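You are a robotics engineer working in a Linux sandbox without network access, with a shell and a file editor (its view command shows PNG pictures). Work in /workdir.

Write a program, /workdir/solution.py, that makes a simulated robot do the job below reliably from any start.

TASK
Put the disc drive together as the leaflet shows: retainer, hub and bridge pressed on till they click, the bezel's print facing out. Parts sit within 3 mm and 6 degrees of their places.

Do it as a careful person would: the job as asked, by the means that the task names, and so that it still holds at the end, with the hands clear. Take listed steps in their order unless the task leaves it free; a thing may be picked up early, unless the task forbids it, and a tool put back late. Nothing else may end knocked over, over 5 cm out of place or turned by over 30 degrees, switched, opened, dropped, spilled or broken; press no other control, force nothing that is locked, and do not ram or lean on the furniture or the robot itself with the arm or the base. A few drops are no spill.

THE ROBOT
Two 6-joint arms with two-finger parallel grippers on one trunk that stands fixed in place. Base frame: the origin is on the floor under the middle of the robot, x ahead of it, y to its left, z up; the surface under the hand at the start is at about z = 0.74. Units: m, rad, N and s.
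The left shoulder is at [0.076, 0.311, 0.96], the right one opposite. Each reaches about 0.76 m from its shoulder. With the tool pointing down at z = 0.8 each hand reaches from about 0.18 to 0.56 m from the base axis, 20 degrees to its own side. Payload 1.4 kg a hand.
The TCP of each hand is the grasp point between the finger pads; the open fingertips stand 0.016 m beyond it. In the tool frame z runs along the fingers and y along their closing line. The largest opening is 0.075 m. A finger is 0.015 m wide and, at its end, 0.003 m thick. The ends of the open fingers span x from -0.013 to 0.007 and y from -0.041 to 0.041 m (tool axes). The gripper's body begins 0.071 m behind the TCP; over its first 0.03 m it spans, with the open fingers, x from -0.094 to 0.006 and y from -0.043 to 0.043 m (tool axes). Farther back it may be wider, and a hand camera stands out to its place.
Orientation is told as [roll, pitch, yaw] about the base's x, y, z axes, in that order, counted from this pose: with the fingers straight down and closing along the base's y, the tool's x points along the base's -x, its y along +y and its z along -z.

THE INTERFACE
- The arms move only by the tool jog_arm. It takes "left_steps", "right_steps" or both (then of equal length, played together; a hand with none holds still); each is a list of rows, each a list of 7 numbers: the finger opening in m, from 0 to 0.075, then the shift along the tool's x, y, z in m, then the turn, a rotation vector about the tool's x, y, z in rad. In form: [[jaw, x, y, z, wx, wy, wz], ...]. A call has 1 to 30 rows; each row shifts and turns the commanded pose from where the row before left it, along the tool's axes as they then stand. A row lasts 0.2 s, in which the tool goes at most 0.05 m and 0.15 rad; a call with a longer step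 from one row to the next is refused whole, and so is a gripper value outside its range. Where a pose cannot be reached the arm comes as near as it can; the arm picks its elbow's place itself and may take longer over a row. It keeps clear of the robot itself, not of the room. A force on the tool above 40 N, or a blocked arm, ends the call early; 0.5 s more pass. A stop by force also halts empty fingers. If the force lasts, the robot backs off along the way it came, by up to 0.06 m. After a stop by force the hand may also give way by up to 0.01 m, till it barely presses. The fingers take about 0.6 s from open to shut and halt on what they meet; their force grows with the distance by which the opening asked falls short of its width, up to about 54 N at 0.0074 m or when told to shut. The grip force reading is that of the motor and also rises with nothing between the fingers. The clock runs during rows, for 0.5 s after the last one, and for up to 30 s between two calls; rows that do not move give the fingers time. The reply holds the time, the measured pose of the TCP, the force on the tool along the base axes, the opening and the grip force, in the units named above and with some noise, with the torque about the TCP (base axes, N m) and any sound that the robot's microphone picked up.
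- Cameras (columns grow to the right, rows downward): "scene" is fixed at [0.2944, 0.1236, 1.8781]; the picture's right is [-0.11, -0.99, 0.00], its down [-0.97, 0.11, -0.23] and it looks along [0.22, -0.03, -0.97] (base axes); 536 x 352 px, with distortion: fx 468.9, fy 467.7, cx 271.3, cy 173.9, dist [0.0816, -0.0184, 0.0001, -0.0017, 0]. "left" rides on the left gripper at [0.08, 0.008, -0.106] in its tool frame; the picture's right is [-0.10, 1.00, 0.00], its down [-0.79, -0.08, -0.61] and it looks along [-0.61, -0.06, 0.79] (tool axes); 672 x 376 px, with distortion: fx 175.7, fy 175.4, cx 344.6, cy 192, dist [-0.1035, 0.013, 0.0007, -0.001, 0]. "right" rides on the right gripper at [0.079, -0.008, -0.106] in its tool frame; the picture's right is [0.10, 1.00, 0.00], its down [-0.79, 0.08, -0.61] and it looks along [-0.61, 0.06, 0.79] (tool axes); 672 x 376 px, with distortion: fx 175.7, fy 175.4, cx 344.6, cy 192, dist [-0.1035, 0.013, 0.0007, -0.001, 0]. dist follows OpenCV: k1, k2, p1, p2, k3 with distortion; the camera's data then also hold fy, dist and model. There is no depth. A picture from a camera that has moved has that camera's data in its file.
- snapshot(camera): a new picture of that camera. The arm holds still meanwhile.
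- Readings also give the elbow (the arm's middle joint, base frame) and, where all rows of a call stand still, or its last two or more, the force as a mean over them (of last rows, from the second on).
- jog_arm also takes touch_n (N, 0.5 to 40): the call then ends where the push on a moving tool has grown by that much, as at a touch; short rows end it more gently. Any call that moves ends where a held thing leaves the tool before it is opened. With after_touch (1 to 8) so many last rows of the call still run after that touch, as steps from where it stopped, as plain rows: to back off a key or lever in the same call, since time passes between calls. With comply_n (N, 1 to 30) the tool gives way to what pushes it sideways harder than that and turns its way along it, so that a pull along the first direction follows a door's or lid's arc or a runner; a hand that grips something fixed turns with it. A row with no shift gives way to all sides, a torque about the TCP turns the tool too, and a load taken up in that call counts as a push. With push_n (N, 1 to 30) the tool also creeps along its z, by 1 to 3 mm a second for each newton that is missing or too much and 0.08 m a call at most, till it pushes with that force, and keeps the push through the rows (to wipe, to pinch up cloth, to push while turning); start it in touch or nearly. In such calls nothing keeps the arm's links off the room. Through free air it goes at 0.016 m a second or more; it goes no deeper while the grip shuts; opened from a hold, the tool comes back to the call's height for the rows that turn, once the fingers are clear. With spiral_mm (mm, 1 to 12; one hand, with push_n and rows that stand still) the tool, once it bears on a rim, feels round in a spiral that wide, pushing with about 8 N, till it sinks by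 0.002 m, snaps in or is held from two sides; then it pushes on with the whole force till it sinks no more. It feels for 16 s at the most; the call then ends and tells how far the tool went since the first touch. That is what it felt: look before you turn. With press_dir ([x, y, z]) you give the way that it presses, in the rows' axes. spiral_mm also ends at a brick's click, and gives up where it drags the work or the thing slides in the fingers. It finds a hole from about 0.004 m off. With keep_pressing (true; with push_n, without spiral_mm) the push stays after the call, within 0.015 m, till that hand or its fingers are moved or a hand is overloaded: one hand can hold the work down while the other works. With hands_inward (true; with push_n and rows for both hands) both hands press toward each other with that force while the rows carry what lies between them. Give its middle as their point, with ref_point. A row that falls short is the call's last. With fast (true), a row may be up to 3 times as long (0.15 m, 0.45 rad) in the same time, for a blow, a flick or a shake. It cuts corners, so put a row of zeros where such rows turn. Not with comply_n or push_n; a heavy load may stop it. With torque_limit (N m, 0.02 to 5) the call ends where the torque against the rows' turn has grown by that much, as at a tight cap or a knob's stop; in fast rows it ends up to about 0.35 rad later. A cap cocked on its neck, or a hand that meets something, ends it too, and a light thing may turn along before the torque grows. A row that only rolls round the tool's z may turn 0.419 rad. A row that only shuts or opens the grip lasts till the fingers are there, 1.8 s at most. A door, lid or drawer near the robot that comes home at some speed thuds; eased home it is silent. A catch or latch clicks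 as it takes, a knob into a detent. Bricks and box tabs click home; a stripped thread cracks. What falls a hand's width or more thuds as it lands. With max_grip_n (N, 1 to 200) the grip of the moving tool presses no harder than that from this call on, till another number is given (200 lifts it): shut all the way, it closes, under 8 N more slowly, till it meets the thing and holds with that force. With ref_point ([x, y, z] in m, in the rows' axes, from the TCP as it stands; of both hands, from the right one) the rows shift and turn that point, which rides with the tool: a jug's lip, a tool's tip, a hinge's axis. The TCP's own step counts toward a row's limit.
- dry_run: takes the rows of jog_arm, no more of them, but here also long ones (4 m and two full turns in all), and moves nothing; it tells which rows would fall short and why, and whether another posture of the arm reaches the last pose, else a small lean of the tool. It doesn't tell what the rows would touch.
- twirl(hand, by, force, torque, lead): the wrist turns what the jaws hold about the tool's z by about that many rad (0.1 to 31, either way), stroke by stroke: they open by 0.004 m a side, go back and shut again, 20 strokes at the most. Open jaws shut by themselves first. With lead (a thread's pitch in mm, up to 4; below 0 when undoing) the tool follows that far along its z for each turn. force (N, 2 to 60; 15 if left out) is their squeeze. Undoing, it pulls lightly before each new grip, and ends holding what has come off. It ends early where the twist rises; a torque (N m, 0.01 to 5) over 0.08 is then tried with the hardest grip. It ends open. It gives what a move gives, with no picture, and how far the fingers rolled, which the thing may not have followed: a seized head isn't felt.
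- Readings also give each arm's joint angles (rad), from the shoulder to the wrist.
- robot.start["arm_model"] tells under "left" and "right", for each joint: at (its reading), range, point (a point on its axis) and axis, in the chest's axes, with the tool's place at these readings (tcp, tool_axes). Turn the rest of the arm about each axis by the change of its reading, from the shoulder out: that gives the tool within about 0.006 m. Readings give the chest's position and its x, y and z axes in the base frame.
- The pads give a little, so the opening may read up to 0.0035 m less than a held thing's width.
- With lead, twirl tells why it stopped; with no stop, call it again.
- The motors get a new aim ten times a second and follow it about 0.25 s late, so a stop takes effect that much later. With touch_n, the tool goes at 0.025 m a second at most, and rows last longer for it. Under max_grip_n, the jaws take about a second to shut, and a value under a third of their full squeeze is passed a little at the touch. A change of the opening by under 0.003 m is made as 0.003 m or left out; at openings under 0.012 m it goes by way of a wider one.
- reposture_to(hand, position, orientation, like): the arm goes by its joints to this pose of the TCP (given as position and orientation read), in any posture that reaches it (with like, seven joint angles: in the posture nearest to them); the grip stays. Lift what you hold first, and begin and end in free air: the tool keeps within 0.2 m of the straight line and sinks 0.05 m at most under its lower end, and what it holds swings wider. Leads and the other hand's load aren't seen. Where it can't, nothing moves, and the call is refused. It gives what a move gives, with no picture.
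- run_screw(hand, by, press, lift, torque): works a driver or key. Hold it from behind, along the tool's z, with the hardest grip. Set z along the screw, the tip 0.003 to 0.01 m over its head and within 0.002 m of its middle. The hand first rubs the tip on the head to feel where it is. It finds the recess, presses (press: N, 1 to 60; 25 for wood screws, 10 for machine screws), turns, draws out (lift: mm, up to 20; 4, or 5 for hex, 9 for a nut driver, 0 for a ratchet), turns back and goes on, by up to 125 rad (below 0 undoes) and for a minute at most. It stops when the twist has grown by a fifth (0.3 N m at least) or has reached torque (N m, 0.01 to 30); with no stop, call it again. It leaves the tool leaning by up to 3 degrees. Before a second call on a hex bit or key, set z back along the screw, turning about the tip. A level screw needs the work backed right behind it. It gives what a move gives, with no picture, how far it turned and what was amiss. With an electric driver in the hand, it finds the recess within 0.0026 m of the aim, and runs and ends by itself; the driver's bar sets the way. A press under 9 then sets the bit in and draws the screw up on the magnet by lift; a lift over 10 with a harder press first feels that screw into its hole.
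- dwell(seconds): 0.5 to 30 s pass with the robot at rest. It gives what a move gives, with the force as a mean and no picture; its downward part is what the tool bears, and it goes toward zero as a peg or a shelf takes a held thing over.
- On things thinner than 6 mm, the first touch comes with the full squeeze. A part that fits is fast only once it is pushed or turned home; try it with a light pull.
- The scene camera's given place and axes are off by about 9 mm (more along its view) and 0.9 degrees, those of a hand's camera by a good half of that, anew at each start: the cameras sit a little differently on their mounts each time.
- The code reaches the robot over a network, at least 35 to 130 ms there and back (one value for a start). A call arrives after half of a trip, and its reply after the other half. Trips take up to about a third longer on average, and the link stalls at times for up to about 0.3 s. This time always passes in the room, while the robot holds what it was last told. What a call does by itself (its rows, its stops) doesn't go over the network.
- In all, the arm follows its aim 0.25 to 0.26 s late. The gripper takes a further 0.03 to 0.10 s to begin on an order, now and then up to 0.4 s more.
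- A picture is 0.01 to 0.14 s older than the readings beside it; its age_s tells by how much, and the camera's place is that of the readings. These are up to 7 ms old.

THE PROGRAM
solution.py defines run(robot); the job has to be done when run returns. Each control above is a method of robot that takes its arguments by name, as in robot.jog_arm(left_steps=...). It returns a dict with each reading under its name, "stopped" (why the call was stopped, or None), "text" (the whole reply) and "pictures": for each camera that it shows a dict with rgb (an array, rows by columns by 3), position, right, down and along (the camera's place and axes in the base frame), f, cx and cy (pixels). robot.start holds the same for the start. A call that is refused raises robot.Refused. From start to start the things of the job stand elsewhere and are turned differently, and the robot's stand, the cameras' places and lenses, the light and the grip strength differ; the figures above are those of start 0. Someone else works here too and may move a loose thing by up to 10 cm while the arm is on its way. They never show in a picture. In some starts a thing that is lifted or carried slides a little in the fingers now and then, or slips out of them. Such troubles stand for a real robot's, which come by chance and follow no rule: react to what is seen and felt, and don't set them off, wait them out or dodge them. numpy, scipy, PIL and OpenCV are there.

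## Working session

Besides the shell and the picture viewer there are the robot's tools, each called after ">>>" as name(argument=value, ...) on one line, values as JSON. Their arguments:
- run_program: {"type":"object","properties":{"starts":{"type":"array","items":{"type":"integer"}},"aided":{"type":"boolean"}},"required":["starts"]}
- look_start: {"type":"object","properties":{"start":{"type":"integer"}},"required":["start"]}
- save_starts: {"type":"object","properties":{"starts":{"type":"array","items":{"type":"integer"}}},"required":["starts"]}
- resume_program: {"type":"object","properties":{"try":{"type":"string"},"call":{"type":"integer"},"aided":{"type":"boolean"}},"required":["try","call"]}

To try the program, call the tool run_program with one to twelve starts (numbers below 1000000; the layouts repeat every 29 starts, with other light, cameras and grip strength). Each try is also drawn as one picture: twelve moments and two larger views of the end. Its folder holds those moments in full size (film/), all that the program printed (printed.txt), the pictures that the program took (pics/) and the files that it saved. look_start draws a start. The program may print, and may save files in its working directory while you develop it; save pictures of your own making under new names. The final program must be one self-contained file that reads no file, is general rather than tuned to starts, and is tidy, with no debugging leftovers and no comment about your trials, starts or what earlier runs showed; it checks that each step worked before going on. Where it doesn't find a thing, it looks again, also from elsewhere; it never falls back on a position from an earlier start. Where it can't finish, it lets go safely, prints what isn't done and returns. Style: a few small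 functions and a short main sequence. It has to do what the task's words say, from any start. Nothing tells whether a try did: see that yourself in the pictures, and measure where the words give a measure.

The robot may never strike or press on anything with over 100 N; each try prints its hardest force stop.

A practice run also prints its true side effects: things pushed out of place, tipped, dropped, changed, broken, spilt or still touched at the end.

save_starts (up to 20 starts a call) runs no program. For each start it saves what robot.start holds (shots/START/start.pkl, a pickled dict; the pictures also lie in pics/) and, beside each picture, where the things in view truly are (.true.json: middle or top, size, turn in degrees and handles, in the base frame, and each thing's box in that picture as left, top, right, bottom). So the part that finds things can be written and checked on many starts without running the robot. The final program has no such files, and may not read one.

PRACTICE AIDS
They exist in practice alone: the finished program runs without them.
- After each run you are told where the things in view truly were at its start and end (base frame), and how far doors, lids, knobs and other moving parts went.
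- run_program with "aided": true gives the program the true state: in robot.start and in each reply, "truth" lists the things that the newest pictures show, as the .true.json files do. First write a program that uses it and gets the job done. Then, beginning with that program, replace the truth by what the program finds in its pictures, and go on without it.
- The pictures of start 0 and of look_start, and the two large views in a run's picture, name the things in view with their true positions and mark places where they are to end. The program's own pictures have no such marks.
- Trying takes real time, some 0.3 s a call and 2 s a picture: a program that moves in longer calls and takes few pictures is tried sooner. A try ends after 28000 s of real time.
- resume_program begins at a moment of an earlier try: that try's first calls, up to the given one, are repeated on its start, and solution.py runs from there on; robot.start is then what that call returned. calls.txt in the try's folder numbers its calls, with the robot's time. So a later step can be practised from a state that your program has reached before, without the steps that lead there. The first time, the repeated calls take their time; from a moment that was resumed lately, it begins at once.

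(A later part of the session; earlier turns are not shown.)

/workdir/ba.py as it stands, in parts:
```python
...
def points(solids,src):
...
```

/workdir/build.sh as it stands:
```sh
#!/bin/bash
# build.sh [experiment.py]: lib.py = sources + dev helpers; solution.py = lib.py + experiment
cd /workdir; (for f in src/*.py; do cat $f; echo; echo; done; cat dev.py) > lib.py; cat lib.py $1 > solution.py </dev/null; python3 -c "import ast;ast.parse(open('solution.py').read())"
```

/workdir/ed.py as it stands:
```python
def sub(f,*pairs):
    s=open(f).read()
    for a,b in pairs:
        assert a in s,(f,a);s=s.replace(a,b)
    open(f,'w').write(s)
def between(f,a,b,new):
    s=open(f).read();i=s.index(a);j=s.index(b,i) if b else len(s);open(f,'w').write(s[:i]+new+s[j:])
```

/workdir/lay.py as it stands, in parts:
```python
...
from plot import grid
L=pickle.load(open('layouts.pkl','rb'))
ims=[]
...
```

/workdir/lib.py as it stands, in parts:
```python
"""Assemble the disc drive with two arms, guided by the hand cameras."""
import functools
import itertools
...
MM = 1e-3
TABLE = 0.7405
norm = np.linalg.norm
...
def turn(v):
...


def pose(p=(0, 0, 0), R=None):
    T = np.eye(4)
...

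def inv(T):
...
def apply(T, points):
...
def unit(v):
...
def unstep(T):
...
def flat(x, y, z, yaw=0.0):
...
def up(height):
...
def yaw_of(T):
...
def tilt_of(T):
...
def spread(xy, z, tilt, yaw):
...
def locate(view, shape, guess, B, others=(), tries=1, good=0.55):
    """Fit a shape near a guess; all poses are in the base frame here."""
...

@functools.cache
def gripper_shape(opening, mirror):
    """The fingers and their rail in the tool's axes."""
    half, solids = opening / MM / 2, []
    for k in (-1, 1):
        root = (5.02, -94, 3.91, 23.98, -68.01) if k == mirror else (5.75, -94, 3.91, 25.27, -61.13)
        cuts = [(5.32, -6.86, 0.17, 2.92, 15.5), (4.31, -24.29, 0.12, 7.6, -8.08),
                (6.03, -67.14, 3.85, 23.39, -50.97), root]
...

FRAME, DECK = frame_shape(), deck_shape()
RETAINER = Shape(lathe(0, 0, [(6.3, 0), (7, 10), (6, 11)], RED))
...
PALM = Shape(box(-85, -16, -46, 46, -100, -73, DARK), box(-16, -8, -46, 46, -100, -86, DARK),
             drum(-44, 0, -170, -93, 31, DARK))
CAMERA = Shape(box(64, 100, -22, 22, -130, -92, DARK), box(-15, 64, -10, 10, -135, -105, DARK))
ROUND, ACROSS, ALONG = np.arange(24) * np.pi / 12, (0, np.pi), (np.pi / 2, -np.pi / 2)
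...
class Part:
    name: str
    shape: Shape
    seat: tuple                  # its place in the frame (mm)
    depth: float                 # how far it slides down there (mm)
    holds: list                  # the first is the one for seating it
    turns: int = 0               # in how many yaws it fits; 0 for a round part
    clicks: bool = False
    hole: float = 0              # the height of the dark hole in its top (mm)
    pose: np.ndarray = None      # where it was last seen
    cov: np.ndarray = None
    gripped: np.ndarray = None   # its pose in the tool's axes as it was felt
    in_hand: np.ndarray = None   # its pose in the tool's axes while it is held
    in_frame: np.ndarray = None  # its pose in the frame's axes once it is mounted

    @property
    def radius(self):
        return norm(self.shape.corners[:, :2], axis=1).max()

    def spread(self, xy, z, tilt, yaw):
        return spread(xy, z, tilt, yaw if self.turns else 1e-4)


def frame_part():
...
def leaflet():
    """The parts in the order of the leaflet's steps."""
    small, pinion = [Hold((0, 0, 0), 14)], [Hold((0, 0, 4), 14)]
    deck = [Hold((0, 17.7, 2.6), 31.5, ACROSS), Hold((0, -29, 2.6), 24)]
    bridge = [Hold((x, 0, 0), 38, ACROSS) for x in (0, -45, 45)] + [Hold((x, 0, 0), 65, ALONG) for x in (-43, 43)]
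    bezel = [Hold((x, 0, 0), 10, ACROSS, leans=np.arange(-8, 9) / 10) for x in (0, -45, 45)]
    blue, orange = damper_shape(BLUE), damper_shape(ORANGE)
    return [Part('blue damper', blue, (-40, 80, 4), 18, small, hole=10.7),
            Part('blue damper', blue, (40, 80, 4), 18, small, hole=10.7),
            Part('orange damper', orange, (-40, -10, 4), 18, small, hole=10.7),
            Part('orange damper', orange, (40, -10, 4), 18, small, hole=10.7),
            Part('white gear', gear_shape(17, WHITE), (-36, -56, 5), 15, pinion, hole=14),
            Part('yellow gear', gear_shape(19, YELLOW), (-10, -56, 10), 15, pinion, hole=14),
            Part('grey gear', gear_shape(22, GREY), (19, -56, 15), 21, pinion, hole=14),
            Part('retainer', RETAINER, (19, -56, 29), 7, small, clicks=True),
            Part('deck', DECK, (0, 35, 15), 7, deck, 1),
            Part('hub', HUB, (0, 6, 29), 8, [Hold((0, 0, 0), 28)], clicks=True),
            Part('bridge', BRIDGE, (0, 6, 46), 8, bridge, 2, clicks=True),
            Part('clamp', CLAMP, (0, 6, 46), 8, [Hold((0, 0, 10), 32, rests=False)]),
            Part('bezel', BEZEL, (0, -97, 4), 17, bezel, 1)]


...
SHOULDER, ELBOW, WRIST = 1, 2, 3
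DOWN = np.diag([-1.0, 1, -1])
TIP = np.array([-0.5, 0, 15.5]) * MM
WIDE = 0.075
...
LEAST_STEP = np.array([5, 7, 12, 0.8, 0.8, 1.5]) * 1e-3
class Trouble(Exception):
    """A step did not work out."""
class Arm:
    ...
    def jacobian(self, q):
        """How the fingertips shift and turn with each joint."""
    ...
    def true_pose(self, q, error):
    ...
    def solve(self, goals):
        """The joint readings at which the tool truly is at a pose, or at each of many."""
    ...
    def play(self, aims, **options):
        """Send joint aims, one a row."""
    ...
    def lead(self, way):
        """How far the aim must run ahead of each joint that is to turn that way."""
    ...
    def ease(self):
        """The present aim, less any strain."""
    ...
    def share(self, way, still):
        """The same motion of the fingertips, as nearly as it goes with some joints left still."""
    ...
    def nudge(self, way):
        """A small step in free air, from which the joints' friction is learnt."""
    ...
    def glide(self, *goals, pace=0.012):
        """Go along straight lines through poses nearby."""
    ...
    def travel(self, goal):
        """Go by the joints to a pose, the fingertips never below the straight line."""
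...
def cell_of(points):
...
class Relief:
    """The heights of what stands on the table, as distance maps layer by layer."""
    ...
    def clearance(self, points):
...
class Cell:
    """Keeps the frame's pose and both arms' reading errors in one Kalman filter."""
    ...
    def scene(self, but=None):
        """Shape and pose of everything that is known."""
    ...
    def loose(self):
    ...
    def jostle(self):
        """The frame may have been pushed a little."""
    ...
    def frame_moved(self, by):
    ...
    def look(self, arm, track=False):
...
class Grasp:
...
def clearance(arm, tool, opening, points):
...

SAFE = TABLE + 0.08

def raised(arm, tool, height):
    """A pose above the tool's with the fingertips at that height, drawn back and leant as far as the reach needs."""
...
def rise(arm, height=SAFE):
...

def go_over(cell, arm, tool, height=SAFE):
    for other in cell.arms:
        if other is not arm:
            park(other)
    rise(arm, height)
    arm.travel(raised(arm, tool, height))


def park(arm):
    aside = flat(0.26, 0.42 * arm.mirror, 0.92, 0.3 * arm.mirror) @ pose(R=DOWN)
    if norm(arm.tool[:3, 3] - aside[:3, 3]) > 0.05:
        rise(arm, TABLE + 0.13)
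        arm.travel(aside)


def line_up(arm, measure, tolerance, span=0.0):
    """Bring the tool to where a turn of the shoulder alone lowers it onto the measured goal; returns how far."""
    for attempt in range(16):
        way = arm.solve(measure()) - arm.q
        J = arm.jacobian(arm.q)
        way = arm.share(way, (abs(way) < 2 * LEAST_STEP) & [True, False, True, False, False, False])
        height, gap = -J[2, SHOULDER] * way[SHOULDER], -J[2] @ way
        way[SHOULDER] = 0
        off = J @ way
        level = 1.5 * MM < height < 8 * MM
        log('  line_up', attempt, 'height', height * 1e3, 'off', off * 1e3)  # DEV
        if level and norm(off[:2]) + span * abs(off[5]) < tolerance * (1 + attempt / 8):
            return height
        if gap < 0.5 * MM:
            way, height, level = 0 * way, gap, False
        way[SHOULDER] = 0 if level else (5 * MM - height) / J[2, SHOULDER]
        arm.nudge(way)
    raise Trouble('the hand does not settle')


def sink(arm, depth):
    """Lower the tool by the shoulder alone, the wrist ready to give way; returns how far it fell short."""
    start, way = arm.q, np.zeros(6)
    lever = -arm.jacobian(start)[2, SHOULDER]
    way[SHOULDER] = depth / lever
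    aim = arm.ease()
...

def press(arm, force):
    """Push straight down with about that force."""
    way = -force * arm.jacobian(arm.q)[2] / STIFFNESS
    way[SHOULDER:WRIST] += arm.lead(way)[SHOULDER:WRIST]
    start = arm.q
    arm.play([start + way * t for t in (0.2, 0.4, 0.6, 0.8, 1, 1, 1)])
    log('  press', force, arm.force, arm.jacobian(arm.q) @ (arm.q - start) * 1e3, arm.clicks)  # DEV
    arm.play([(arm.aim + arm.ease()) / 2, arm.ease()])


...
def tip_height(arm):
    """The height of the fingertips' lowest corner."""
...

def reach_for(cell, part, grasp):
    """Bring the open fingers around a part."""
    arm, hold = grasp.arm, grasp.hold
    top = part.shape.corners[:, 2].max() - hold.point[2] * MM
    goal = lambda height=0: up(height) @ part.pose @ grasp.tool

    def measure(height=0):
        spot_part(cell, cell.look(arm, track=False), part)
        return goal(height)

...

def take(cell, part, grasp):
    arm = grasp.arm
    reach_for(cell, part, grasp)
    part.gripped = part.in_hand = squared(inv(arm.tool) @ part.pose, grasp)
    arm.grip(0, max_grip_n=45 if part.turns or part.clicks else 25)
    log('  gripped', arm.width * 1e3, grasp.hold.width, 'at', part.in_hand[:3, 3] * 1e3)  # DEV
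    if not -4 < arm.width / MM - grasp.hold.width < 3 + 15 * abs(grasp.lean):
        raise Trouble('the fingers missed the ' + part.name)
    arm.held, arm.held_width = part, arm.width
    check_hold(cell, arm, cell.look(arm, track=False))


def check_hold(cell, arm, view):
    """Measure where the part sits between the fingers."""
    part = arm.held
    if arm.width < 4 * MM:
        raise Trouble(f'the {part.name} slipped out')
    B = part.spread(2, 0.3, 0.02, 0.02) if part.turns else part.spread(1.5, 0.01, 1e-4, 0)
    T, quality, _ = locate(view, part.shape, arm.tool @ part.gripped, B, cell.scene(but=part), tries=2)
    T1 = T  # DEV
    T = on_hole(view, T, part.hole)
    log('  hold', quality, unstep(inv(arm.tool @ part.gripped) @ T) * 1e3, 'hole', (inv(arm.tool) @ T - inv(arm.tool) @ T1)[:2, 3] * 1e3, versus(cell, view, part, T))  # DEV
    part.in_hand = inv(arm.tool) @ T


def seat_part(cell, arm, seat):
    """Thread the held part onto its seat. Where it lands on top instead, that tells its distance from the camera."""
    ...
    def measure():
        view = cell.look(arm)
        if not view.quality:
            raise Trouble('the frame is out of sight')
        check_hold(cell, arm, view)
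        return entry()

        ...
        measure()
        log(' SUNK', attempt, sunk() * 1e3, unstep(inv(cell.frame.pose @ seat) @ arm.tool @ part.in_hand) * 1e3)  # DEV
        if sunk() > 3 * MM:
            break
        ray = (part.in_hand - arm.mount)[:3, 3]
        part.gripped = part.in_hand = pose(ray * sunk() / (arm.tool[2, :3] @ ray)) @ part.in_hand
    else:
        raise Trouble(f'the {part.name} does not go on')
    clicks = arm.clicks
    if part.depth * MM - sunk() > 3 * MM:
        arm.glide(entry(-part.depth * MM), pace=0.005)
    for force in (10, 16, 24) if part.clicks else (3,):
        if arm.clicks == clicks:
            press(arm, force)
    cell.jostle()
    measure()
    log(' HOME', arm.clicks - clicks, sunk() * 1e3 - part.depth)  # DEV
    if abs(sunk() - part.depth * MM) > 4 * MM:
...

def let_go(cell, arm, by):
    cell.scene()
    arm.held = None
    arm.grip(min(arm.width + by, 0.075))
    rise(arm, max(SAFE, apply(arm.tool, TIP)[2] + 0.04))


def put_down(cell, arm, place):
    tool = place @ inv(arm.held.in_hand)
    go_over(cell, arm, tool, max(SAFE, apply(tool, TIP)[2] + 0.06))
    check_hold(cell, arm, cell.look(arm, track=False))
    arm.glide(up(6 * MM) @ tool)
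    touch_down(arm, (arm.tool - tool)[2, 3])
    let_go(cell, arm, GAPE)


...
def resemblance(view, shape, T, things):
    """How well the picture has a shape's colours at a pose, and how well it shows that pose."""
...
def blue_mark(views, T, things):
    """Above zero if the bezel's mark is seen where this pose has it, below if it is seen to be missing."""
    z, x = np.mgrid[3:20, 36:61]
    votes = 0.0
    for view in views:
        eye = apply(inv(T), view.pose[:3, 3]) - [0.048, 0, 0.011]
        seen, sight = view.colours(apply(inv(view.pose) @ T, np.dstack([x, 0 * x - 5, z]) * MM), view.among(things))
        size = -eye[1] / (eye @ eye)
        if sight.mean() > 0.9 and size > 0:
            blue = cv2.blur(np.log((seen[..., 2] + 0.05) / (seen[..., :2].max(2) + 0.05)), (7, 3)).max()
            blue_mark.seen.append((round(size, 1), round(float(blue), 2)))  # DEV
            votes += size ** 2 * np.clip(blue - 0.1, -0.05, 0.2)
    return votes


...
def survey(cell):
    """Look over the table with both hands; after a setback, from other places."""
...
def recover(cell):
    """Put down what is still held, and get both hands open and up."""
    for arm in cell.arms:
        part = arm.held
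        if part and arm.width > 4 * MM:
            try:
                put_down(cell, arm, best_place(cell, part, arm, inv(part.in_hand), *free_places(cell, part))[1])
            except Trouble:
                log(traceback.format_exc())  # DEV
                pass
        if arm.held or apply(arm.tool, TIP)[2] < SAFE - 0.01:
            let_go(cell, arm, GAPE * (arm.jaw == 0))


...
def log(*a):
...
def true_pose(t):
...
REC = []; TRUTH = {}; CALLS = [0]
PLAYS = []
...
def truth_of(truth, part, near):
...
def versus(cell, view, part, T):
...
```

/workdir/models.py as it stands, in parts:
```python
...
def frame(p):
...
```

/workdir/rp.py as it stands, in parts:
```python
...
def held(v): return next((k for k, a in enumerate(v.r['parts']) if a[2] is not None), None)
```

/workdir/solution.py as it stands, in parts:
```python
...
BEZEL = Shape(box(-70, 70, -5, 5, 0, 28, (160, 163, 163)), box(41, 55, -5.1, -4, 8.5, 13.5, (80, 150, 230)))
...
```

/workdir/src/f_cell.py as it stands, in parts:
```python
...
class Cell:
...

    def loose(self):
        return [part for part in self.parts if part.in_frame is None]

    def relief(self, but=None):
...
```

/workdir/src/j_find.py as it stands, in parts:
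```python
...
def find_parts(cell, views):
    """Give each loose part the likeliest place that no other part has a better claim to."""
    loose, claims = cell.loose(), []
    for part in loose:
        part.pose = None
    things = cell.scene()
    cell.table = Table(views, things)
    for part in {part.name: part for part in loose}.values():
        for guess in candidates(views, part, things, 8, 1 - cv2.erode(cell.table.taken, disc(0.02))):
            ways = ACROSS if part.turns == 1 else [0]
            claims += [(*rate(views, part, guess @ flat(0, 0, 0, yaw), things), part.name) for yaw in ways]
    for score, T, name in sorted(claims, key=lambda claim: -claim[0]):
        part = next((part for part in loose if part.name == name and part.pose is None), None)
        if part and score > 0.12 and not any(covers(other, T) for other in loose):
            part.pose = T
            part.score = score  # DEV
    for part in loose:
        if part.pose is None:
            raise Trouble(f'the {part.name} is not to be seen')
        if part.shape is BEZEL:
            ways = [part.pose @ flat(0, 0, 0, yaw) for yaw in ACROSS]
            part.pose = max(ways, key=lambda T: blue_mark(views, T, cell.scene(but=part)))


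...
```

```bash
cd /workdir && grep -h "  press" runs/014_start{4,8,28}/log.txt | grep -v "press 3" | head -30; grep -h "  hold" runs/014_start{8,28}/log.txt | awk '{printf "%s ",$2}' | cut -c1-2500; echo; grep -h "touched" runs/014_start{4,8,28}/log.txt | awk '{printf "%.0f ",$2}'
```

```text
  press 10 [ 2.8 -3.6 12.9] [-0.13 -0.49 -1.68 -1.63 -1.16 -1.  ] 0
  press 16 [-1.1  2.  18.9] [-0.45 -0.86 -2.53 -1.51 -1.26 -0.01] 1
  press 10 [-2.1  2.1  4.6] [ -7.3    6.71 -24.47  24.07  21.18  -2.24] 1
  press 16 [ 3.  -4.2 19.7] [-0.38 -0.23 -1.99 -0.01 -2.82 -2.24] 1
  press 24 [ 0.4 -0.4 26.4] [-1.    1.   -2.36  1.41  1.41 -0.  ] 1
  press 10 [ 0.9 -1.6  5.9] [ -7.08   7.12 -24.98  25.6   22.47  -1.2 ] 1
  press 16 [-0.4 -0.3 20.5] [-0.29 -0.33 -2.34 -1.46 -4.22 -2.2 ] 1
  press 24 [ 1.3 -2.2 27. ] [-1.69  2.23 -2.75  5.67  2.8  -0.22] 1
  press 10 [ 0.8 -0.5  5.6] [ -7.89   7.91 -26.39  23.37  23.3   -0.  ] 1
  press 16 [ 3.9 -3.3 20.6] [-0.11  0.62 -1.83 -0.72 -3.53 -0.2 ] 1
  press 24 [ 0.  -0.2 27.6] [-0.5   0.89 -2.05  1.59 -1.51  1.79] 1
  press 10 [ 1.5 -1.2  5.9] [ -8.13   8.7  -23.87  31.92  28.88  -0.12] 1
  press 16 [ 2.  -1.7 20. ] [-0.37  0.27 -1.42  2.1  -3.54 -2.24] 1
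  press 24 [-0.3 -0.4 27.1] [-1.31  0.71 -2.68  1.41 -1.42 -2.11] 1
  press 10 [ 3.1  3.  14. ] [ 0.03 -0.58 -1.93 -0.1  -2.88  1.93] 1
  press 10 [ 1.   3.4 15.2] [-1.01 -0.37 -3.18  2.67  1.69 -0.06] 1
  press 16 [ 0.9  1.2 20. ] [-2.32 -0.11 -4.06  0.06  6.4   1.9 ] 1
  press 24 [ 0.2  2.7 26.5] [-3.22 -0.56 -5.56 -1.5   7.66  2.91] 2
  press 10 [-1.7  2.6 13.4] [-1.72 -0.23 -1.55  2.48  1.68 -4.  ] 0
  press 16 [-1.5  2.3 18.8] [-0.48 -0.67 -3.29  0.83  0.56 -2.  ] 1
  press 10 [-2.   0.7 12.1] [-1.29  0.07 -1.98  4.98  2.03 -2.77] 1
  press 16 [-2.2  4.1 17.2] [-1.02  0.46 -4.4   5.05  4.85 -1.  ] 2
  press 10 [ 0.1  1.8 14.5] [-0.15 -0.18 -2.43 -0.    0.    0.  ] 0
  press 16 [ 2.6  3.3 19.4] [-0.46 -0.26 -3.   -0.88  2.05  0.02] 0
  press 24 [-2.1 -0.4 26.4] [-2.68 -1.75 -6.35 -4.41 10.27  0.06] 1
0.427 0.48 0.495 0.467 0.666 0.682 0.55 0.583 0.249 0.25 0.185 0.235 0.213 0.226 0.218 0.235 0.22 0.198 0.259 0.201 0.185 0.192 0.177 0.192 0.165 0.197 0.154 0.222 0.246 0.186 0.184 0.201 0.202 0.159 0.144 0.275 0.317 0.239 0.232 0.15 0.166 0.176 0.158 0.153 0.161 0.182 0.146 0.372 0.357 0.412 0.429 0.405 0.321 0.447 0.347 0.322 0.323 0.322 0.341 0.522 0.415 0.415 0.376 0.429 0.418 0.398 0.421 0.0 0.138 0.393 0.451 0.467 0.468 0.48 0.468 0.483 0.462 0.478 0.479 0.471 0.477 0.469 0.472 0.469 0.474 0.465 0.468 0.471 0.469 0.473 0.502 0.431 0.441 0.459 0.423 0.432 0.693 0.625 0.614 0.616 0.631 0.576 0.567 0.588 0.626 0.618 0.603 0.583 0.662 0.581 0.564 0.552 0.602 0.577 0.608 0.414 0.229 0.513 0.546 0.218 0.255 0.239 0.236 0.208 0.187 0.202 0.198 0.216 0.22 0.194 0.193 0.193 0.194 0.179 0.192 0.224 0.235 0.281 0.162 0.215 0.236 0.206 0.195 0.168 0.145 0.223 0.234 0.173 0.182 0.172 0.147 0.278 0.357 0.247 0.253 0.177 0.179 0.171 0.177 0.183 0.169 0.187 0.18 0.161 0.115 0.465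 0.397 0.401 0.393 0.386 0.431 0.275 0.343 0.385 0.351 0.335 0.335 0.338 0.332 0.486 0.464 0.476 0.399 0.415 0.424 0.431 0.431 0.415 0.434 0.436 0.425 0.216 0.317 0.28 0.29 0.285 0.308 0.274 0.415 0.435 0.504 0.432 0.457 0.437 0.461 0.444 0.472 0.459 0.469 0.403 0.451 0.434 0.436 0.447 0.44 0.403 0.64 0.577 0.557 0.606 0.629 0.607 0.55 0.521 0.517 0.535 0.501 0.502 0.527 0.515 0.511 0.53 0.546 0.512 0.5 0.512 

-6 -3 -3 -0 0 -5 -0 -5 -0 -2 -0 -7 -1 -6 -2 -3 -1 -6 -1 2 -3 -1 5 2 3 3 4 3 3 2 5 3 2 -0 -1 -0 -0 0 2 1 1 2 -2 -2 0 6 -7 0 0 2 1 1 -2 -5 -1 -6 0 -5 -1 -6 -1 -2 -5 -2 -6 -1 -0 -1 -2 -1 -2 0 2 0 5 1 2 1 0 1 -1 -20 -11 -22 -2 -5 -1 -5 -1 -6 -1 -3 -1 -7 -1 2 -0 2 4 0 1 -0 1 1 1 1 0 2 1 
```

```bash
cd /workdir && cat > src/g_plan.py <<'EOF'
# ---------------------------------------------------------------- choosing grasps and places

PITCHES = -np.arange(19) / 20
BENCH = flat(0.345, 0, TABLE, -np.pi / 2)  # here both hands reach the frame with their fingers upright
GAPE = 16 * MM


@dataclass(eq=False)
class Grasp:
    arm: Arm
    hold: Hold
    tool: np.ndarray  # the tool's pose in the part's axes
    opening: float
    lean: float
    cost: float


def hold_pose(hold, yaw, pitch, lean=0):
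    """Tool pose and opening with the lowest corner of the fingertips at the hold's height and the pads around it."""
    x = (8 * min(1, -pitch / 0.5) - 1.5) * MM
    tool = up((5.3 * MM - x) * np.sin(-pitch)) @ pose(R=turn((0, pitch, 0)) @ DOWN) @ pose((-x, 0, -TIP[2]))
    opening = min(hold.width * MM + GAPE + 12 * MM * abs(np.sin(lean)), WIDE)
    slope = pose((0, 3 * MM * np.sin(lean), (opening / 2 + 3 * MM) * abs(np.sin(lean))), turn((lean, 0, 0)))
    return flat(*np.array(hold.point) * MM, yaw) @ slope @ tool, opening


def strain(arm, tools):
    """How awkward each tool pose is: near the joints' limits, the trunk or the table."""
    q = arm.solve(tools)
    margin = np.minimum(arm.margin(q), arm.margin(arm.solve(up(0.03) @ tools)))
    camera, rail = (tools @ [0.085, 0, -0.112, 1]).T, (tools @ [-0.08, 0, -0.085, 1]).T
    excess = [0.15 - margin, (1.2 - q[:, ELBOW]) / 2, q[:, ELBOW] - 2.45, 10 * (0.21 - np.minimum(camera[0], rail[0])),
              10 * (TABLE + 0.035 - camera[2])]
    cost = 4 * np.maximum(excess, 0).sum(0) + 0.15 * abs(q[:, 5])
    return np.where((margin > 0.02) & (camera[2] > TABLE + 0.015), cost, np.inf)


def crowding(relief, arm, tool, opening):
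    near = np.exp(-relief.clearance(apply(tool, hand_points(opening, arm.mirror))) / 0.004)
    return 3 * near.max() + 30 * near.mean()


def grasps(cell, part, holds, pitches):
    """The ways to take a part, the best first."""
    relief, found = cell.relief(but=part), []
    for hold, arm in itertools.product(holds, cell.arms):
        ways = np.array(list(itertools.product(hold.yaws, pitches, hold.leans if pitches is PITCHES else [0])))
        tools, openings = zip(*(hold_pose(hold, *way) for way in ways))
        costs = strain(arm, part.pose @ tools) + 1.5 * norm(ways[:, 1:] * [1, 2], axis=1) + 0.5 * (hold is not holds[0])
        costs += cell.whim * (cell.rng.random(len(costs)) + cell.rng.random()) / 2
        for i in np.flatnonzero(np.isfinite(costs)):
            cost = costs[i] + crowding(relief, arm, part.pose @ tools[i], openings[i])
            found.append(Grasp(arm, hold, tools[i], openings[i], ways[i, 2], cost))
    return sorted(found, key=lambda grasp: grasp.cost)


def seats(part):
    """The poses in the frame's axes in which a part may end."""
    return np.array([flat(*np.array(part.seat) * MM, yaw) for yaw in (ACROSS[:part.turns] or ROUND)])


def plan_seating(cell, part):
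    """Cost, grasp and seat of the best way to carry a part straight to its seat with the fingers nearly upright."""
    relief, plans = cell.relief(but=part), [(np.inf, None, None)]
    for pitch in PITCHES[:5]:
        found = grasps(cell, part, part.holds[:1], [pitch])
        for arm in cell.arms:
            for grasp in [g for g in found if g.arm is arm][:2 if part.turns else 1]:
                tools = cell.frame.pose @ seats(part) @ grasp.tool
                tight = np.array([crowding(relief, arm, up(3 * MM) @ tool, grasp.opening - 6 * MM) for tool in tools])
                costs = 2 * strain(arm, tools) + 0.5 * (tight - tight.min())
                plans.append((grasp.cost + costs.min(), grasp, seats(part)[costs.argmin()]))
    return min(plans, key=lambda plan: plan[0])


def free_places(cell, part):
    """Poses on the table with room around them, and how unhandy each is for seating the part later."""
    draws = cell.rng.uniform([0.26, -0.4, -np.pi], [0.55, 0.4, np.pi], (6000, 3))
    places = np.array([flat(x, y, TABLE, yaw) for x, y, yaw in draws])
    room = np.minimum(cell.table.room(), Relief([*cell.scene(), (FRAME, BENCH)]).gaps[..., 0])
    room = np.array([room[cell_of(apply(place, part.shape.skin[:300]))].min() for place in places])
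    places, room, handy = places[room > 0.008], room[room > 0.008], np.inf
    for arm, yaw in itertools.product(cell.arms, part.holds[0].yaws[::1 if part.turns else 4]):
        tool = hold_pose(part.holds[0], yaw, 0)[0]
        handy = np.minimum(handy, strain(arm, places @ tool) + 2 * strain(arm, BENCH @ seats(part) @ tool).min())
    return places, np.minimum(handy, 4 + 10 * abs(places[:, 1, 3])) + 8 * np.exp(-room / 0.01)


def best_place(relief, arm, tool, places, costs):
    """Cost and pose of the best of some places to put a part that is held like this."""
    costs = costs + strain(arm, places @ tool)
    options = [(costs[i] + crowding(relief, arm, places[i] @ tool, 0.05), places[i]) for i in np.argsort(costs)[:12]]
    return min(options, key=lambda option: option[0], default=(np.inf, None))


def plan_shift(cell, part, places, costs):
    """The best grasp for carrying a part to one of the places."""
    found, relief = grasps(cell, part, part.holds, PITCHES), cell.relief(but=part)
    plans = [(g.cost + best_place(relief, g.arm, g.tool, places, costs)[0], g) for g in found[:8] + found[8:240:6]]
    cost, grasp = min(plans, key=lambda plan: plan[0], default=(np.inf, None))
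    if not np.isfinite(cost):
        raise Trouble(f'the {part.name} is out of reach')
    log('SHIFT', part.name, grasp.arm.side, grasp.hold.point, 'tilt', np.pi - tilt_of(grasp.tool), 'lean', grasp.lean, 'cost', grasp.cost, cost - grasp.cost, 'elbow', grasp.arm.solve(part.pose @ grasp.tool)[2], part.pose[:2, 3])  # DEV
    return grasp


def in_the_way(cell, part, grasp):
    """The loose parts that the hand would touch."""
    hand = apply(part.pose @ grasp.tool, hand_points(grasp.opening, grasp.arm.mirror))
    return [other for other in cell.loose()
            if other is not part and Relief([(other.shape, other.pose)]).clearance(hand).min() < 2 * MM]
EOF
python3 - <<'EOF'
from ed import *
sub('src/c_models.py',("FRAME, DECK =","""@functools.cache
def hand_points(opening, mirror):
    fingers = gripper_shape(opening, mirror)
    return np.vstack([np.unique(fingers.corners, axis=0), fingers.points[::12], PALM.points[::8], CAMERA.points[::4]])


FRAME, DECK ="""))
sub('src/c_parts.py',("31.5, ACROSS","30, ACROSS"),("    cov: np.ndarray = None\n",""))
sub('src/j_find.py',("np.clip(blue - 0.1, -0.05, 0.2)","np.clip(blue - 0.07, -0.08, 0.12)"))
between('src/h_move.py','def go_over','def press','''def go_over(cell, arm, tool, height=SAFE):
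    """Send the other hand aside and go above a pose, high enough to clear what lies on the way."""
    for other in cell.arms:
        if other is not arm:
            park(other)
    relief, load = cell.relief(but=arm.held), hand_points(0.05, arm.mirror)
    if arm.held:
        load = np.r_[load, apply(arm.held.in_hand, arm.held.shape.points[::5])]
    for level in np.arange(height, max(height, HIGH) + 0.01, 0.02):
        start = raised(arm, arm.tool, max(level, apply(arm.tool, TIP)[2]))
        path = np.linspace(arm.solve(start), arm.solve(raised(arm, tool, level)), 20)
        if min(relief.clearance(apply(arm.true_pose(q, arm.error), load)).min() for q in path) > 0.02:
            break
    rise(arm, level)
    arm.travel(raised(arm, tool, level))


def park(arm):
    aside = flat(0.26, 0.42 * arm.mirror, HIGH + 0.02, 0.3 * arm.mirror) @ pose(R=DOWN)
    if norm(arm.tool[:3, 3] - aside[:3, 3]) > 0.05:
        rise(arm, HIGH)
        arm.travel(aside)


def line_up(arm, measure, tolerance, span, hover=5 * MM):
    """Bring the tool to where a turn of the shoulder alone lowers it onto the measured goal; returns how far."""
    for attempt in range(16):
        way = arm.solve(measure()) - arm.q
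        J = arm.jacobian(arm.q)
        way = arm.share(way, (abs(way) < 2 * LEAST_STEP) & [True, False, True, False, False, False])
        height, gap = -J[2, SHOULDER] * way[SHOULDER], -J[2] @ way
        way[SHOULDER] = 0
        off = J @ way
        level = abs(height - hover) < 3.3 * MM
        log('  line_up', attempt, 'height', height * 1e3, 'off', off * 1e3)  # DEV
        if level and norm(off[:2]) + span * abs(off[5]) < tolerance * (1 + attempt / 8):
            return height
        if gap < hover - 4.5 * MM:
            way, height, level = 0 * way, gap, False
        way[SHOULDER] = 0 if level else (hover - height) / J[2, SHOULDER]
        arm.nudge(way)
    raise Trouble('the hand does not settle')


def sink(arm, depth):
    """Lower the tool by the shoulder alone, the wrist ready to give way; returns how far it fell short."""
    start, way = arm.q, np.zeros(6)
    drop = -arm.jacobian(start)[2]
    way[SHOULDER] = depth / drop[SHOULDER]
    aim = arm.ease()
    aim[SHOULDER] = (start + way + arm.lead(way))[SHOULDER]
    aim[WRIST] += 0.4 * arm.friction[0, WRIST]
    arm.play([aim - way * t for t in (0.75, 0.5, 0.25, 0, 0)])
    short = depth - drop @ (arm.q - start)
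    log('  sink', depth * 1e3, 'short', short * 1e3, (arm.q - start) * 1e3)  # DEV
    return short


def touch_down(arm, height):
    """Sink until something bears the hand."""
    for depth in (height + 6 * MM, 8 * MM, 8 * MM):
        if sink(arm, depth) > 4.5 * MM:
            return
    raise Trouble('the hand met nothing')


''')
sub('src/h_move.py',("SAFE = TABLE + 0.08","SAFE, HIGH = TABLE + 0.08, TABLE + 0.165"))
between('src/i_handle.py','def reach_for','def take','''class Target:
    """Follows the point where a part is to be held. A picture tells its bearing, a touch its height."""

    def __init__(self, cell, part, grasp):
        self.cell, self.part, self.grasp = cell, part, grasp
        self.point, self.eye = np.array(grasp.hold.point) * MM, None
        self.cov = np.diag([6 * MM, 6 * MM, 2.5 * MM]) ** 2

    def learn(self, miss, noise, yaw):
        gain = self.cov @ np.linalg.inv(self.cov + noise)
        self.part.pose = flat(*apply(self.part.pose, self.point) + gain @ miss, yaw) @ pose(-self.point)
        self.cov = self.cov - gain @ self.cov

    def sight(self, height=0.0):
        """Take a picture; returns the tool's goal, that much higher."""
        part, view = self.part, self.cell.look(self.grasp.arm)
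        eye = view.pose[:3, 3]
        drift = 6 if self.eye is None else 0.025 * norm(eye - self.eye) / MM
        self.cov, self.eye = self.cov + np.diag(np.hypot(0.4, [drift, drift, drift / 3]) * MM) ** 2, eye
        T, quality, _ = locate(view, part.shape, part.pose, part.spread(1.2 + drift, 2, 0.02, 0.015 + drift / 200),
                               self.cell.scene(but=part), tries=3)
        log('  spot', part.name, quality, unstep(inv(part.pose) @ T) * 1e3, 'z', (part.pose[2, 3] - TABLE) * 1e3, tilted(view, part))  # DEV
        if quality < 0.22:
            raise Trouble(f'the {part.name} is not where it was')
        seen = apply(T, self.point)
        ray = unit(seen - eye)
        self.learn(seen - apply(part.pose, self.point), (0.2 * MM) ** 2 * np.eye(3) + 0.01 * np.outer(ray, ray), yaw_of(T))
        return up(height) @ part.pose @ self.grasp.tool

    def touch(self):
        miss = tip_height(self.grasp.arm) - apply(self.part.pose, self.point)[2]
        log('  touched', miss * 1e3, 'z', (self.part.pose[2, 3] + miss - TABLE) * 1e3, 'r', norm((self.grasp.arm.tool[:3, 3] - self.grasp.arm.pivots[0])[:2]), np.sqrt(np.diag(self.cov)) * 1e3)  # DEV
        if abs(miss) > 8.5 * MM:
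            raise Trouble(f'the fingers land on the {self.part.name}')
        self.learn(np.array([0, 0, miss]), np.diag([1, 1, 0.1 * MM]) ** 2, yaw_of(self.part.pose))


def reach_for(cell, part, grasp):
    """Bring the open fingers around a part."""
    arm, target = grasp.arm, Target(cell, part, grasp)
    top = part.shape.corners[:, 2].max() - target.point[2]
    arm.jaw = grasp.opening
    go_over(cell, arm, part.pose @ grasp.tool, max(SAFE, TABLE + target.point[2] + top + 0.05))
    arm.glide(target.sight(top + 10 * MM), pace=0.02)
    line_up(arm, lambda: target.sight(top + 5 * MM), 3 * MM, 0.03)
    arm.glide(up(7 * MM) @ part.pose @ grasp.tool)
    for _ in range(4):
        height = line_up(arm, target.sight, 1.2 * MM, 0.02, hover=7 * MM)
        if grasp.hold.rests:
            touch_down(arm, height)
            target.touch()
        else:
            sink(arm, height)
        off = apply(inv(arm.tool) @ target.sight(), TIP) - TIP
        log('  around', off * 1e3)  # DEV
        if np.hypot(off[0], off[2]) < 2.5 * MM and abs(off[1]) < 3.5 * MM:
            return
    raise Trouble(f'the fingers do not get around the {part.name}')


''')
between('src/i_handle.py','    clicks = arm.clicks\n','def let_go','''    push_home(arm, measure, clicks)
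    cell.jostle()
    part.in_frame = seat


def push_home(arm, measure, clicks):
    """Slide the held part down to its stop and press it there; measure() gives the tool's pose at the entry."""
    part = arm.held
    left = lambda: (arm.tool - measure())[2, 3] + part.depth * MM
    for _ in range(3):
        home = up(-part.depth * MM) @ measure()
        if (arm.tool - home)[2, 3] < (5 if part.clicks else 3) * MM:
            break
        arm.glide(home, pace=0.005)
    for force in (10, 16, 23, 29) if part.clicks else (3,):
        press(arm, force)
        if arm.clicks > clicks:
            break
    log(' HOME', arm.clicks - clicks, left() * 1e3)  # DEV
    if arm.clicks == clicks if part.clicks else abs(left()) > 3.5 * MM:
        raise Trouble(f'the {part.name} does not go home')


''')
sub('src/i_handle.py',("cell.look(arm, track=False)","cell.look(arm)"),("view = cell.look(arm)\n        if not","view = cell.look(arm, track=True)\n        if not"),
("    part = arm.held\n    entry","    part, clicks = arm.held, arm.clicks\n    entry"))
between('src/i_handle.py','def put_down',None,'''def put_down(cell, arm, places, costs):
    part = arm.held
    cost, place = best_place(cell.relief(but=part), arm, inv(part.in_hand), places, costs)
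    if not np.isfinite(cost):
        raise Trouble(f'there is no room for the {part.name}')
    log('  PUT', cost, place[:2, 3])  # DEV
    go_over(cell, arm, place @ inv(part.in_hand), max(SAFE, apply(place @ inv(part.in_hand), TIP)[2] + 0.06))
    check_hold(cell, arm, cell.look(arm))
    tool = place @ inv(part.in_hand)
    arm.glide(up(8 * MM) @ tool)
    touch_down(arm, (arm.tool - tool)[2, 3])
    let_go(cell, arm, GAPE)
    part.pose = flat(*part.pose[:2, 3], TABLE, yaw_of(part.pose))
''')
sub('src/i_handle.py',("""    check_hold(cell, arm, cell.look(arm))


def check_hold""","""    if grasp.lean:
        rise(arm)
        T = locate(cell.look(arm), part.shape, arm.tool @ part.gripped, np.diag([0.002, 0.002, 0.002, 0.15, 0.05, 0.05]), tries=6)[0]
        log('  leaning', unstep(inv(arm.tool @ part.gripped) @ T) * 1e3, arm.width * 1e3)  # DEV
        part.gripped = part.in_hand = inv(arm.tool) @ T


def check_hold"""))
EOF
cat > src/k_job.py <<'EOF'
# ---------------------------------------------------------------- the job

def shift(cell, part):
    """Carry the frame to the bench or a part to a handy place; what is in the hand's way goes first."""
    places = (np.array([BENCH]), np.zeros(1)) if part is cell.frame else free_places(cell, part)
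    grasp = plan_shift(cell, part, *places)
    for part in in_the_way(cell, part, grasp)[:1]:
        places = free_places(cell, part)
        grasp = plan_shift(cell, part, *places)
    take(cell, part, grasp)
    put_down(cell, grasp.arm, *places)
    if part is cell.frame:
        cell.frame_moved(6)
        if not cell.look(grasp.arm, track=True).quality:
            raise Trouble('the frame is not where it was put')


def on_bench(part):
    return (abs(apply(inv(BENCH) @ part.pose, part.shape.points)[:, :2]) < [0.095, 0.127]).all(1).any()


def mount(cell, part):
    """Bring the frame and the part within easy reach if they are not, then seat the part."""
    shifts = 0
    for _ in range(20):
        off = unstep(inv(BENCH) @ cell.frame.pose)
        if norm(off[:2]) > 0.03 or abs(off[5]) > 0.2:
            shift(cell, next(filter(on_bench, cell.loose()), cell.frame))
            continue
        cost, grasp, seat = plan_seating(cell, part)
        if cost > 2 + cell.whim + shifts:
            shift(cell, part)
            shifts += 1
            continue
        log('PART', part.name, cost, grasp.arm.side, np.pi - tilt_of(grasp.tool))  # DEV
        take(cell, part, grasp)
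        seat_part(cell, grasp.arm, seat)
        let_go(cell, grasp.arm, 10 * MM)
        check_seat(cell, grasp.arm, part)
        return
    raise Trouble(f'the {part.name} cannot be brought to its seat')


def check_seat(cell, arm, part):
    view = cell.look(arm, track=True)
    things = cell.scene(but=part)
    T, quality, _ = locate(view, part.shape, part.pose, part.spread(1.5, 0.5, 0.02, 0.02), things)
    log('DONE', part.name, view.quality, quality, resemblance(view, part.shape, T, things)[0], unstep(inv(part.pose) @ T) * 1e3, versus(cell, view, part, part.pose))  # DEV


def recover(cell):
    """Put down what is still held, and get both hands open and up."""
    for arm in cell.arms:
        if arm.held and arm.width > 4 * MM:
            with contextlib.suppress(Trouble):
                put_down(cell, arm, *free_places(cell, arm.held))
        if arm.held or apply(arm.tool, TIP)[2] < SAFE - 0.01:
            let_go(cell, arm, GAPE * (arm.jaw == 0))


def persist(cell, part):
    """Mount a part. After a setback, look afresh and try it a little differently."""
    for setbacks in range(8):
        cell.whim = min(0.5 * setbacks, 2)
        try:
            log('STEP', part.name, setbacks)  # DEV
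            if setbacks or part.pose is None:
                recover(cell)
                survey(cell)
            if part.in_frame is None:
                mount(cell, part)
            return True
        except Trouble as trouble:
            log('TROUBLE', trouble, [f.name for f in traceback.extract_tb(trouble.__traceback__)])  # DEV
            print(f'{part.name}: {trouble}')
    return False


def run(robot):
    cell = Cell(robot, robot.start)
    for part in cell.parts:
        if not persist(cell, part):
            print('Not done:', ', '.join(part.name for part in cell.loose()))
            break
    with contextlib.suppress(Trouble):
        recover(cell)
        for arm in cell.arms:
            park(arm)
EOF
sed -i 's/^import functools/import contextlib\nimport functools/' src/a_geo.py
python3 - <<'EOF'
from ed import *
between('dev.py','def use_truth',None,'''def tilted(view, part):
    t = truth_of(view.truth, part, part.pose)
    return f"tilt {t['tilt']}" if t else ''
def surveyed(cell, views):
    log('SURVEY', [round(float(v.quality), 2) for v in views], *[f"{p.name[:3]} {getattr(p, 'score', 0):.2f} {p.pose[0, 3]:.3f},{p.pose[1, 3]:.3f},{np.degrees(yaw_of(p.pose)):.0f};" for p in [cell.frame] + cell.loose()])
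def recorded(main):
    def run(robot):
        try: main(robot)
        finally: pickle.dump(REC, open('rec.pkl', 'wb')); pickle.dump(PLAYS, open('plays.pkl', 'wb'))
    return run
run = recorded(run)
''')
EOF
cat > plan_test.py <<'EOF'
from rp import *
import lib,sys
out=[];lib.log=lambda *a:out.append(a)
c=Cell(None,pickle.load(open('shots/26/start.pkl','rb')));L=pickle.load(open('layouts.pkl','rb'))
class V:quality=1
c.look=lambda *a,**k:V
def take(c,p,g):
    o=out[-1];g.arm.held=p;p.in_hand=inv(g.tool)
    if o[0]=='SHIFT':line.append(f"{p.name[:3]}{'' if g.hold is p.holds[0] else p.holds.index(g.hold)}({g.arm.side[0]} {o[5]:.2f}"+(f" l{g.lean:.1f}" if g.lean else '')+f" c{g.cost:.1f}+{o[10]:.1f})")
    elif o[2]>2:line.append(f'{p.name}!{o[2]:.1f}')
    g.arm.held=None;take.p=p
def put(c,a,places,costs):p=take.p;p.pose=best_place(c.relief(p),a,inv(p.in_hand),places,costs)[1]
def seat(c,a,s):take.p.in_frame=s
lib.take,lib.put_down,lib.seat_part,lib.let_go,lib.check_seat=take,put,seat,lambda *a:0,lambda *a:0
for s in map(int,sys.argv[1:]):
    c.frame,c.parts=frame_part(),leaflet();line=[];t0=time.time()
    P,c.table.taken,c.table.rim=pickle.load(open(f'v/found{s}.pkl','rb'))
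    for p,T in zip([c.frame]+c.parts,P):p.pose=T
    for p in c.parts:
        try:mount(c,p)
        except Trouble as e:line.append(str(e).upper())
    print(s,f'{time.time()-t0:.0f}s',*line,flush=True)
EOF
./build.sh; export OMP_NUM_THREADS=1 OPENBLAS_NUM_THREADS=1; python3 plan_test.py 0 1 2 3 4 5 > /tmp/a0 2>&1 & python3 plan_test.py 6 7 8 9 10 11 >/tmp/a1 2>&1; wait; cat /tmp/a0 /tmp/a1
```

```text
0 15s ora(r 0.00 c0.2+0.0) gre(r 0.10 c0.2+0.1) fra(l 0.85 c1.5+0.4) blu(l 0.40 c0.6+0.7) whi(r 0.60 c0.9+0.1) dec(l 0.75 c1.7+2.7) cla(r 0.60 c0.9+0.1) bez(r 0.79 l-0.6 c2.2+0.6)
1 14s ora(l 0.00 c0.0+0.1) cla(r 0.00 c0.0+0.1) fra(l 0.55 c0.9+0.1) gre(r 0.80 c3.9+0.1) dec(l 0.35 c0.6+1.1) bri3(r 0.50 c1.3+0.3) bez(r 0.52 l0.5 c1.9+0.4)
2 12s hub(r 0.00 c0.0+0.2) fra1(r 0.40 c1.2+0.1) gre(r 0.70 c1.1+0.1) dec1(l 0.75 c1.7+1.5) cla(r 0.65 c1.0+0.0)
3 12s whi(l 0.00 c0.0+0.1) dec1(l 0.40 c1.2+2.3) fra3(r 0.80 c1.8+0.2) yel(r 0.80 c2.6+0.7) bez(r 0.72 l-0.2 c1.3+0.4)
4 17s ora(l 0.00 c0.0+0.0) whi(r 0.15 c0.3+0.4) yel(l 0.40 c0.7+0.2) fra(l 0.35 c0.6+0.1) blu(l 0.70 c1.7+0.3) ora(l 0.70 c1.3+0.2) dec1(l 0.30 c1.0+0.8) bri3(r 0.75 c2.2+0.4) bez2(r 0.72 l-0.2 c1.9+0.5)
5 17s ora(l 0.05 c0.1+0.2) gre(l 0.00 c0.0+0.1) cla(l 0.10 c0.2+0.2) bez(l 0.40 l0.2 c0.9+1.3) fra(l 0.35 c0.5+0.1) blu(l 0.75 c1.5+1.0) whi(r 0.70 c1.2+0.2) dec1(l 0.60 c1.4+0.6) bri1(r 0.60 c1.5+1.1)
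6 14s whi(l 0.00 c0.2+0.1) hub(r 0.30 c0.5+0.3) fra(l 0.40 c0.6+0.1) ora(l 0.45 c0.7+0.1) ret(r 0.75 c1.9+0.0) dec(l 0.80 c1.3+1.0) bri(r 0.65 c1.5+0.4) bez(r 0.80 l0.8 c3.2+0.3)
7 13s blu(l 0.00 c0.3+0.4) yel(r 0.00 c0.1+0.1) cla(l 0.00 c0.2+0.5) fra(l 0.65 c1.1+0.1) dec1(l 0.45 c1.2+0.5) bez(r 0.75 c1.3+0.6)
8 12s yel(l 0.00 c0.0+0.3) hub(r 0.00 c0.1+0.3) bri(r 0.30 c0.5+3.6) fra(l 0.55 c0.9+0.1) ret(r 0.85 c3.1+1.9) bez(r 0.50 l0.5 c2.0+0.4)
9 11s whi(l 0.00 c0.0+0.1) bez(r 0.00 c0.2+1.1) fra(l 0.50 c0.9+0.2) dec1(l 0.65 c1.5+1.0) bri3(r 0.55 c1.5+0.4)
10 15s whi(r 0.00 c0.0+0.1) gre(r 0.00 c0.0+0.3) dec(l 0.00 c0.2+1.0) fra(l 0.45 c0.7+0.1) blu(l 0.75 c1.8+0.6) ora(l 0.65 c1.1+0.2) bri4(r 0.50 c1.3+0.4) bez(r 0.73 l-0.6 c2.1+0.4)
11 15s ora(l 0.00 c0.0+0.1) whi(l 0.00 c0.0+0.2) gre(l 0.00 c0.0+0.3) fra(l 0.35 c0.6+0.1) dec1(l 0.00 c0.9+0.6) bri3(r 0.50 c1.3+0.3) cla(r 0.85 c2.1+0.1) bez(r 0.69 l-0.5 c2.0+0.4)
```

```bash
cd /workdir && python3 - <<'EOF'
from ed import *
sub('src/j_find.py',("""    for part in loose:
        if part.pose is None:
            raise Trouble(f'the {part.name} is not to be seen')
        if part.shape is BEZEL:""","""    for part in cell.loose():
        if part.shape is BEZEL:"""),("loose, claims = cell.loose(), []","loose, claims = cell.unmounted(), []"))
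sub('src/f_cell.py',("""    def loose(self):
        return [part for part in self.parts if part.in_frame is None]
""","""    def unmounted(self):
        return [part for part in self.parts if part.in_frame is None]

    def loose(self):
        return [part for part in self.unmounted() if part.pose is not None]
"""))
sub('src/k_job.py',("""                survey(cell)
""","""                survey(cell)
            for other in cell.unmounted():
                if other.pose is None and (other is part or not setbacks and part is cell.parts[0]):
                    raise Trouble(f'the {other.name} is not to be seen')
"""),("for part in cell.loose()))\n            break","for part in cell.unmounted()))\n            break"))
EOF
cat > exp/e8.py <<'EOF'
@recorded
def run(robot):
    cell = Cell(robot, robot.start)
    print(persist(cell, cell.parts[-1]))
EOF
./build.sh exp/e8.py; sed -i 's/for setbacks in range(8)/for setbacks in range(3)/' solution.py
```

```text
(no output)
```

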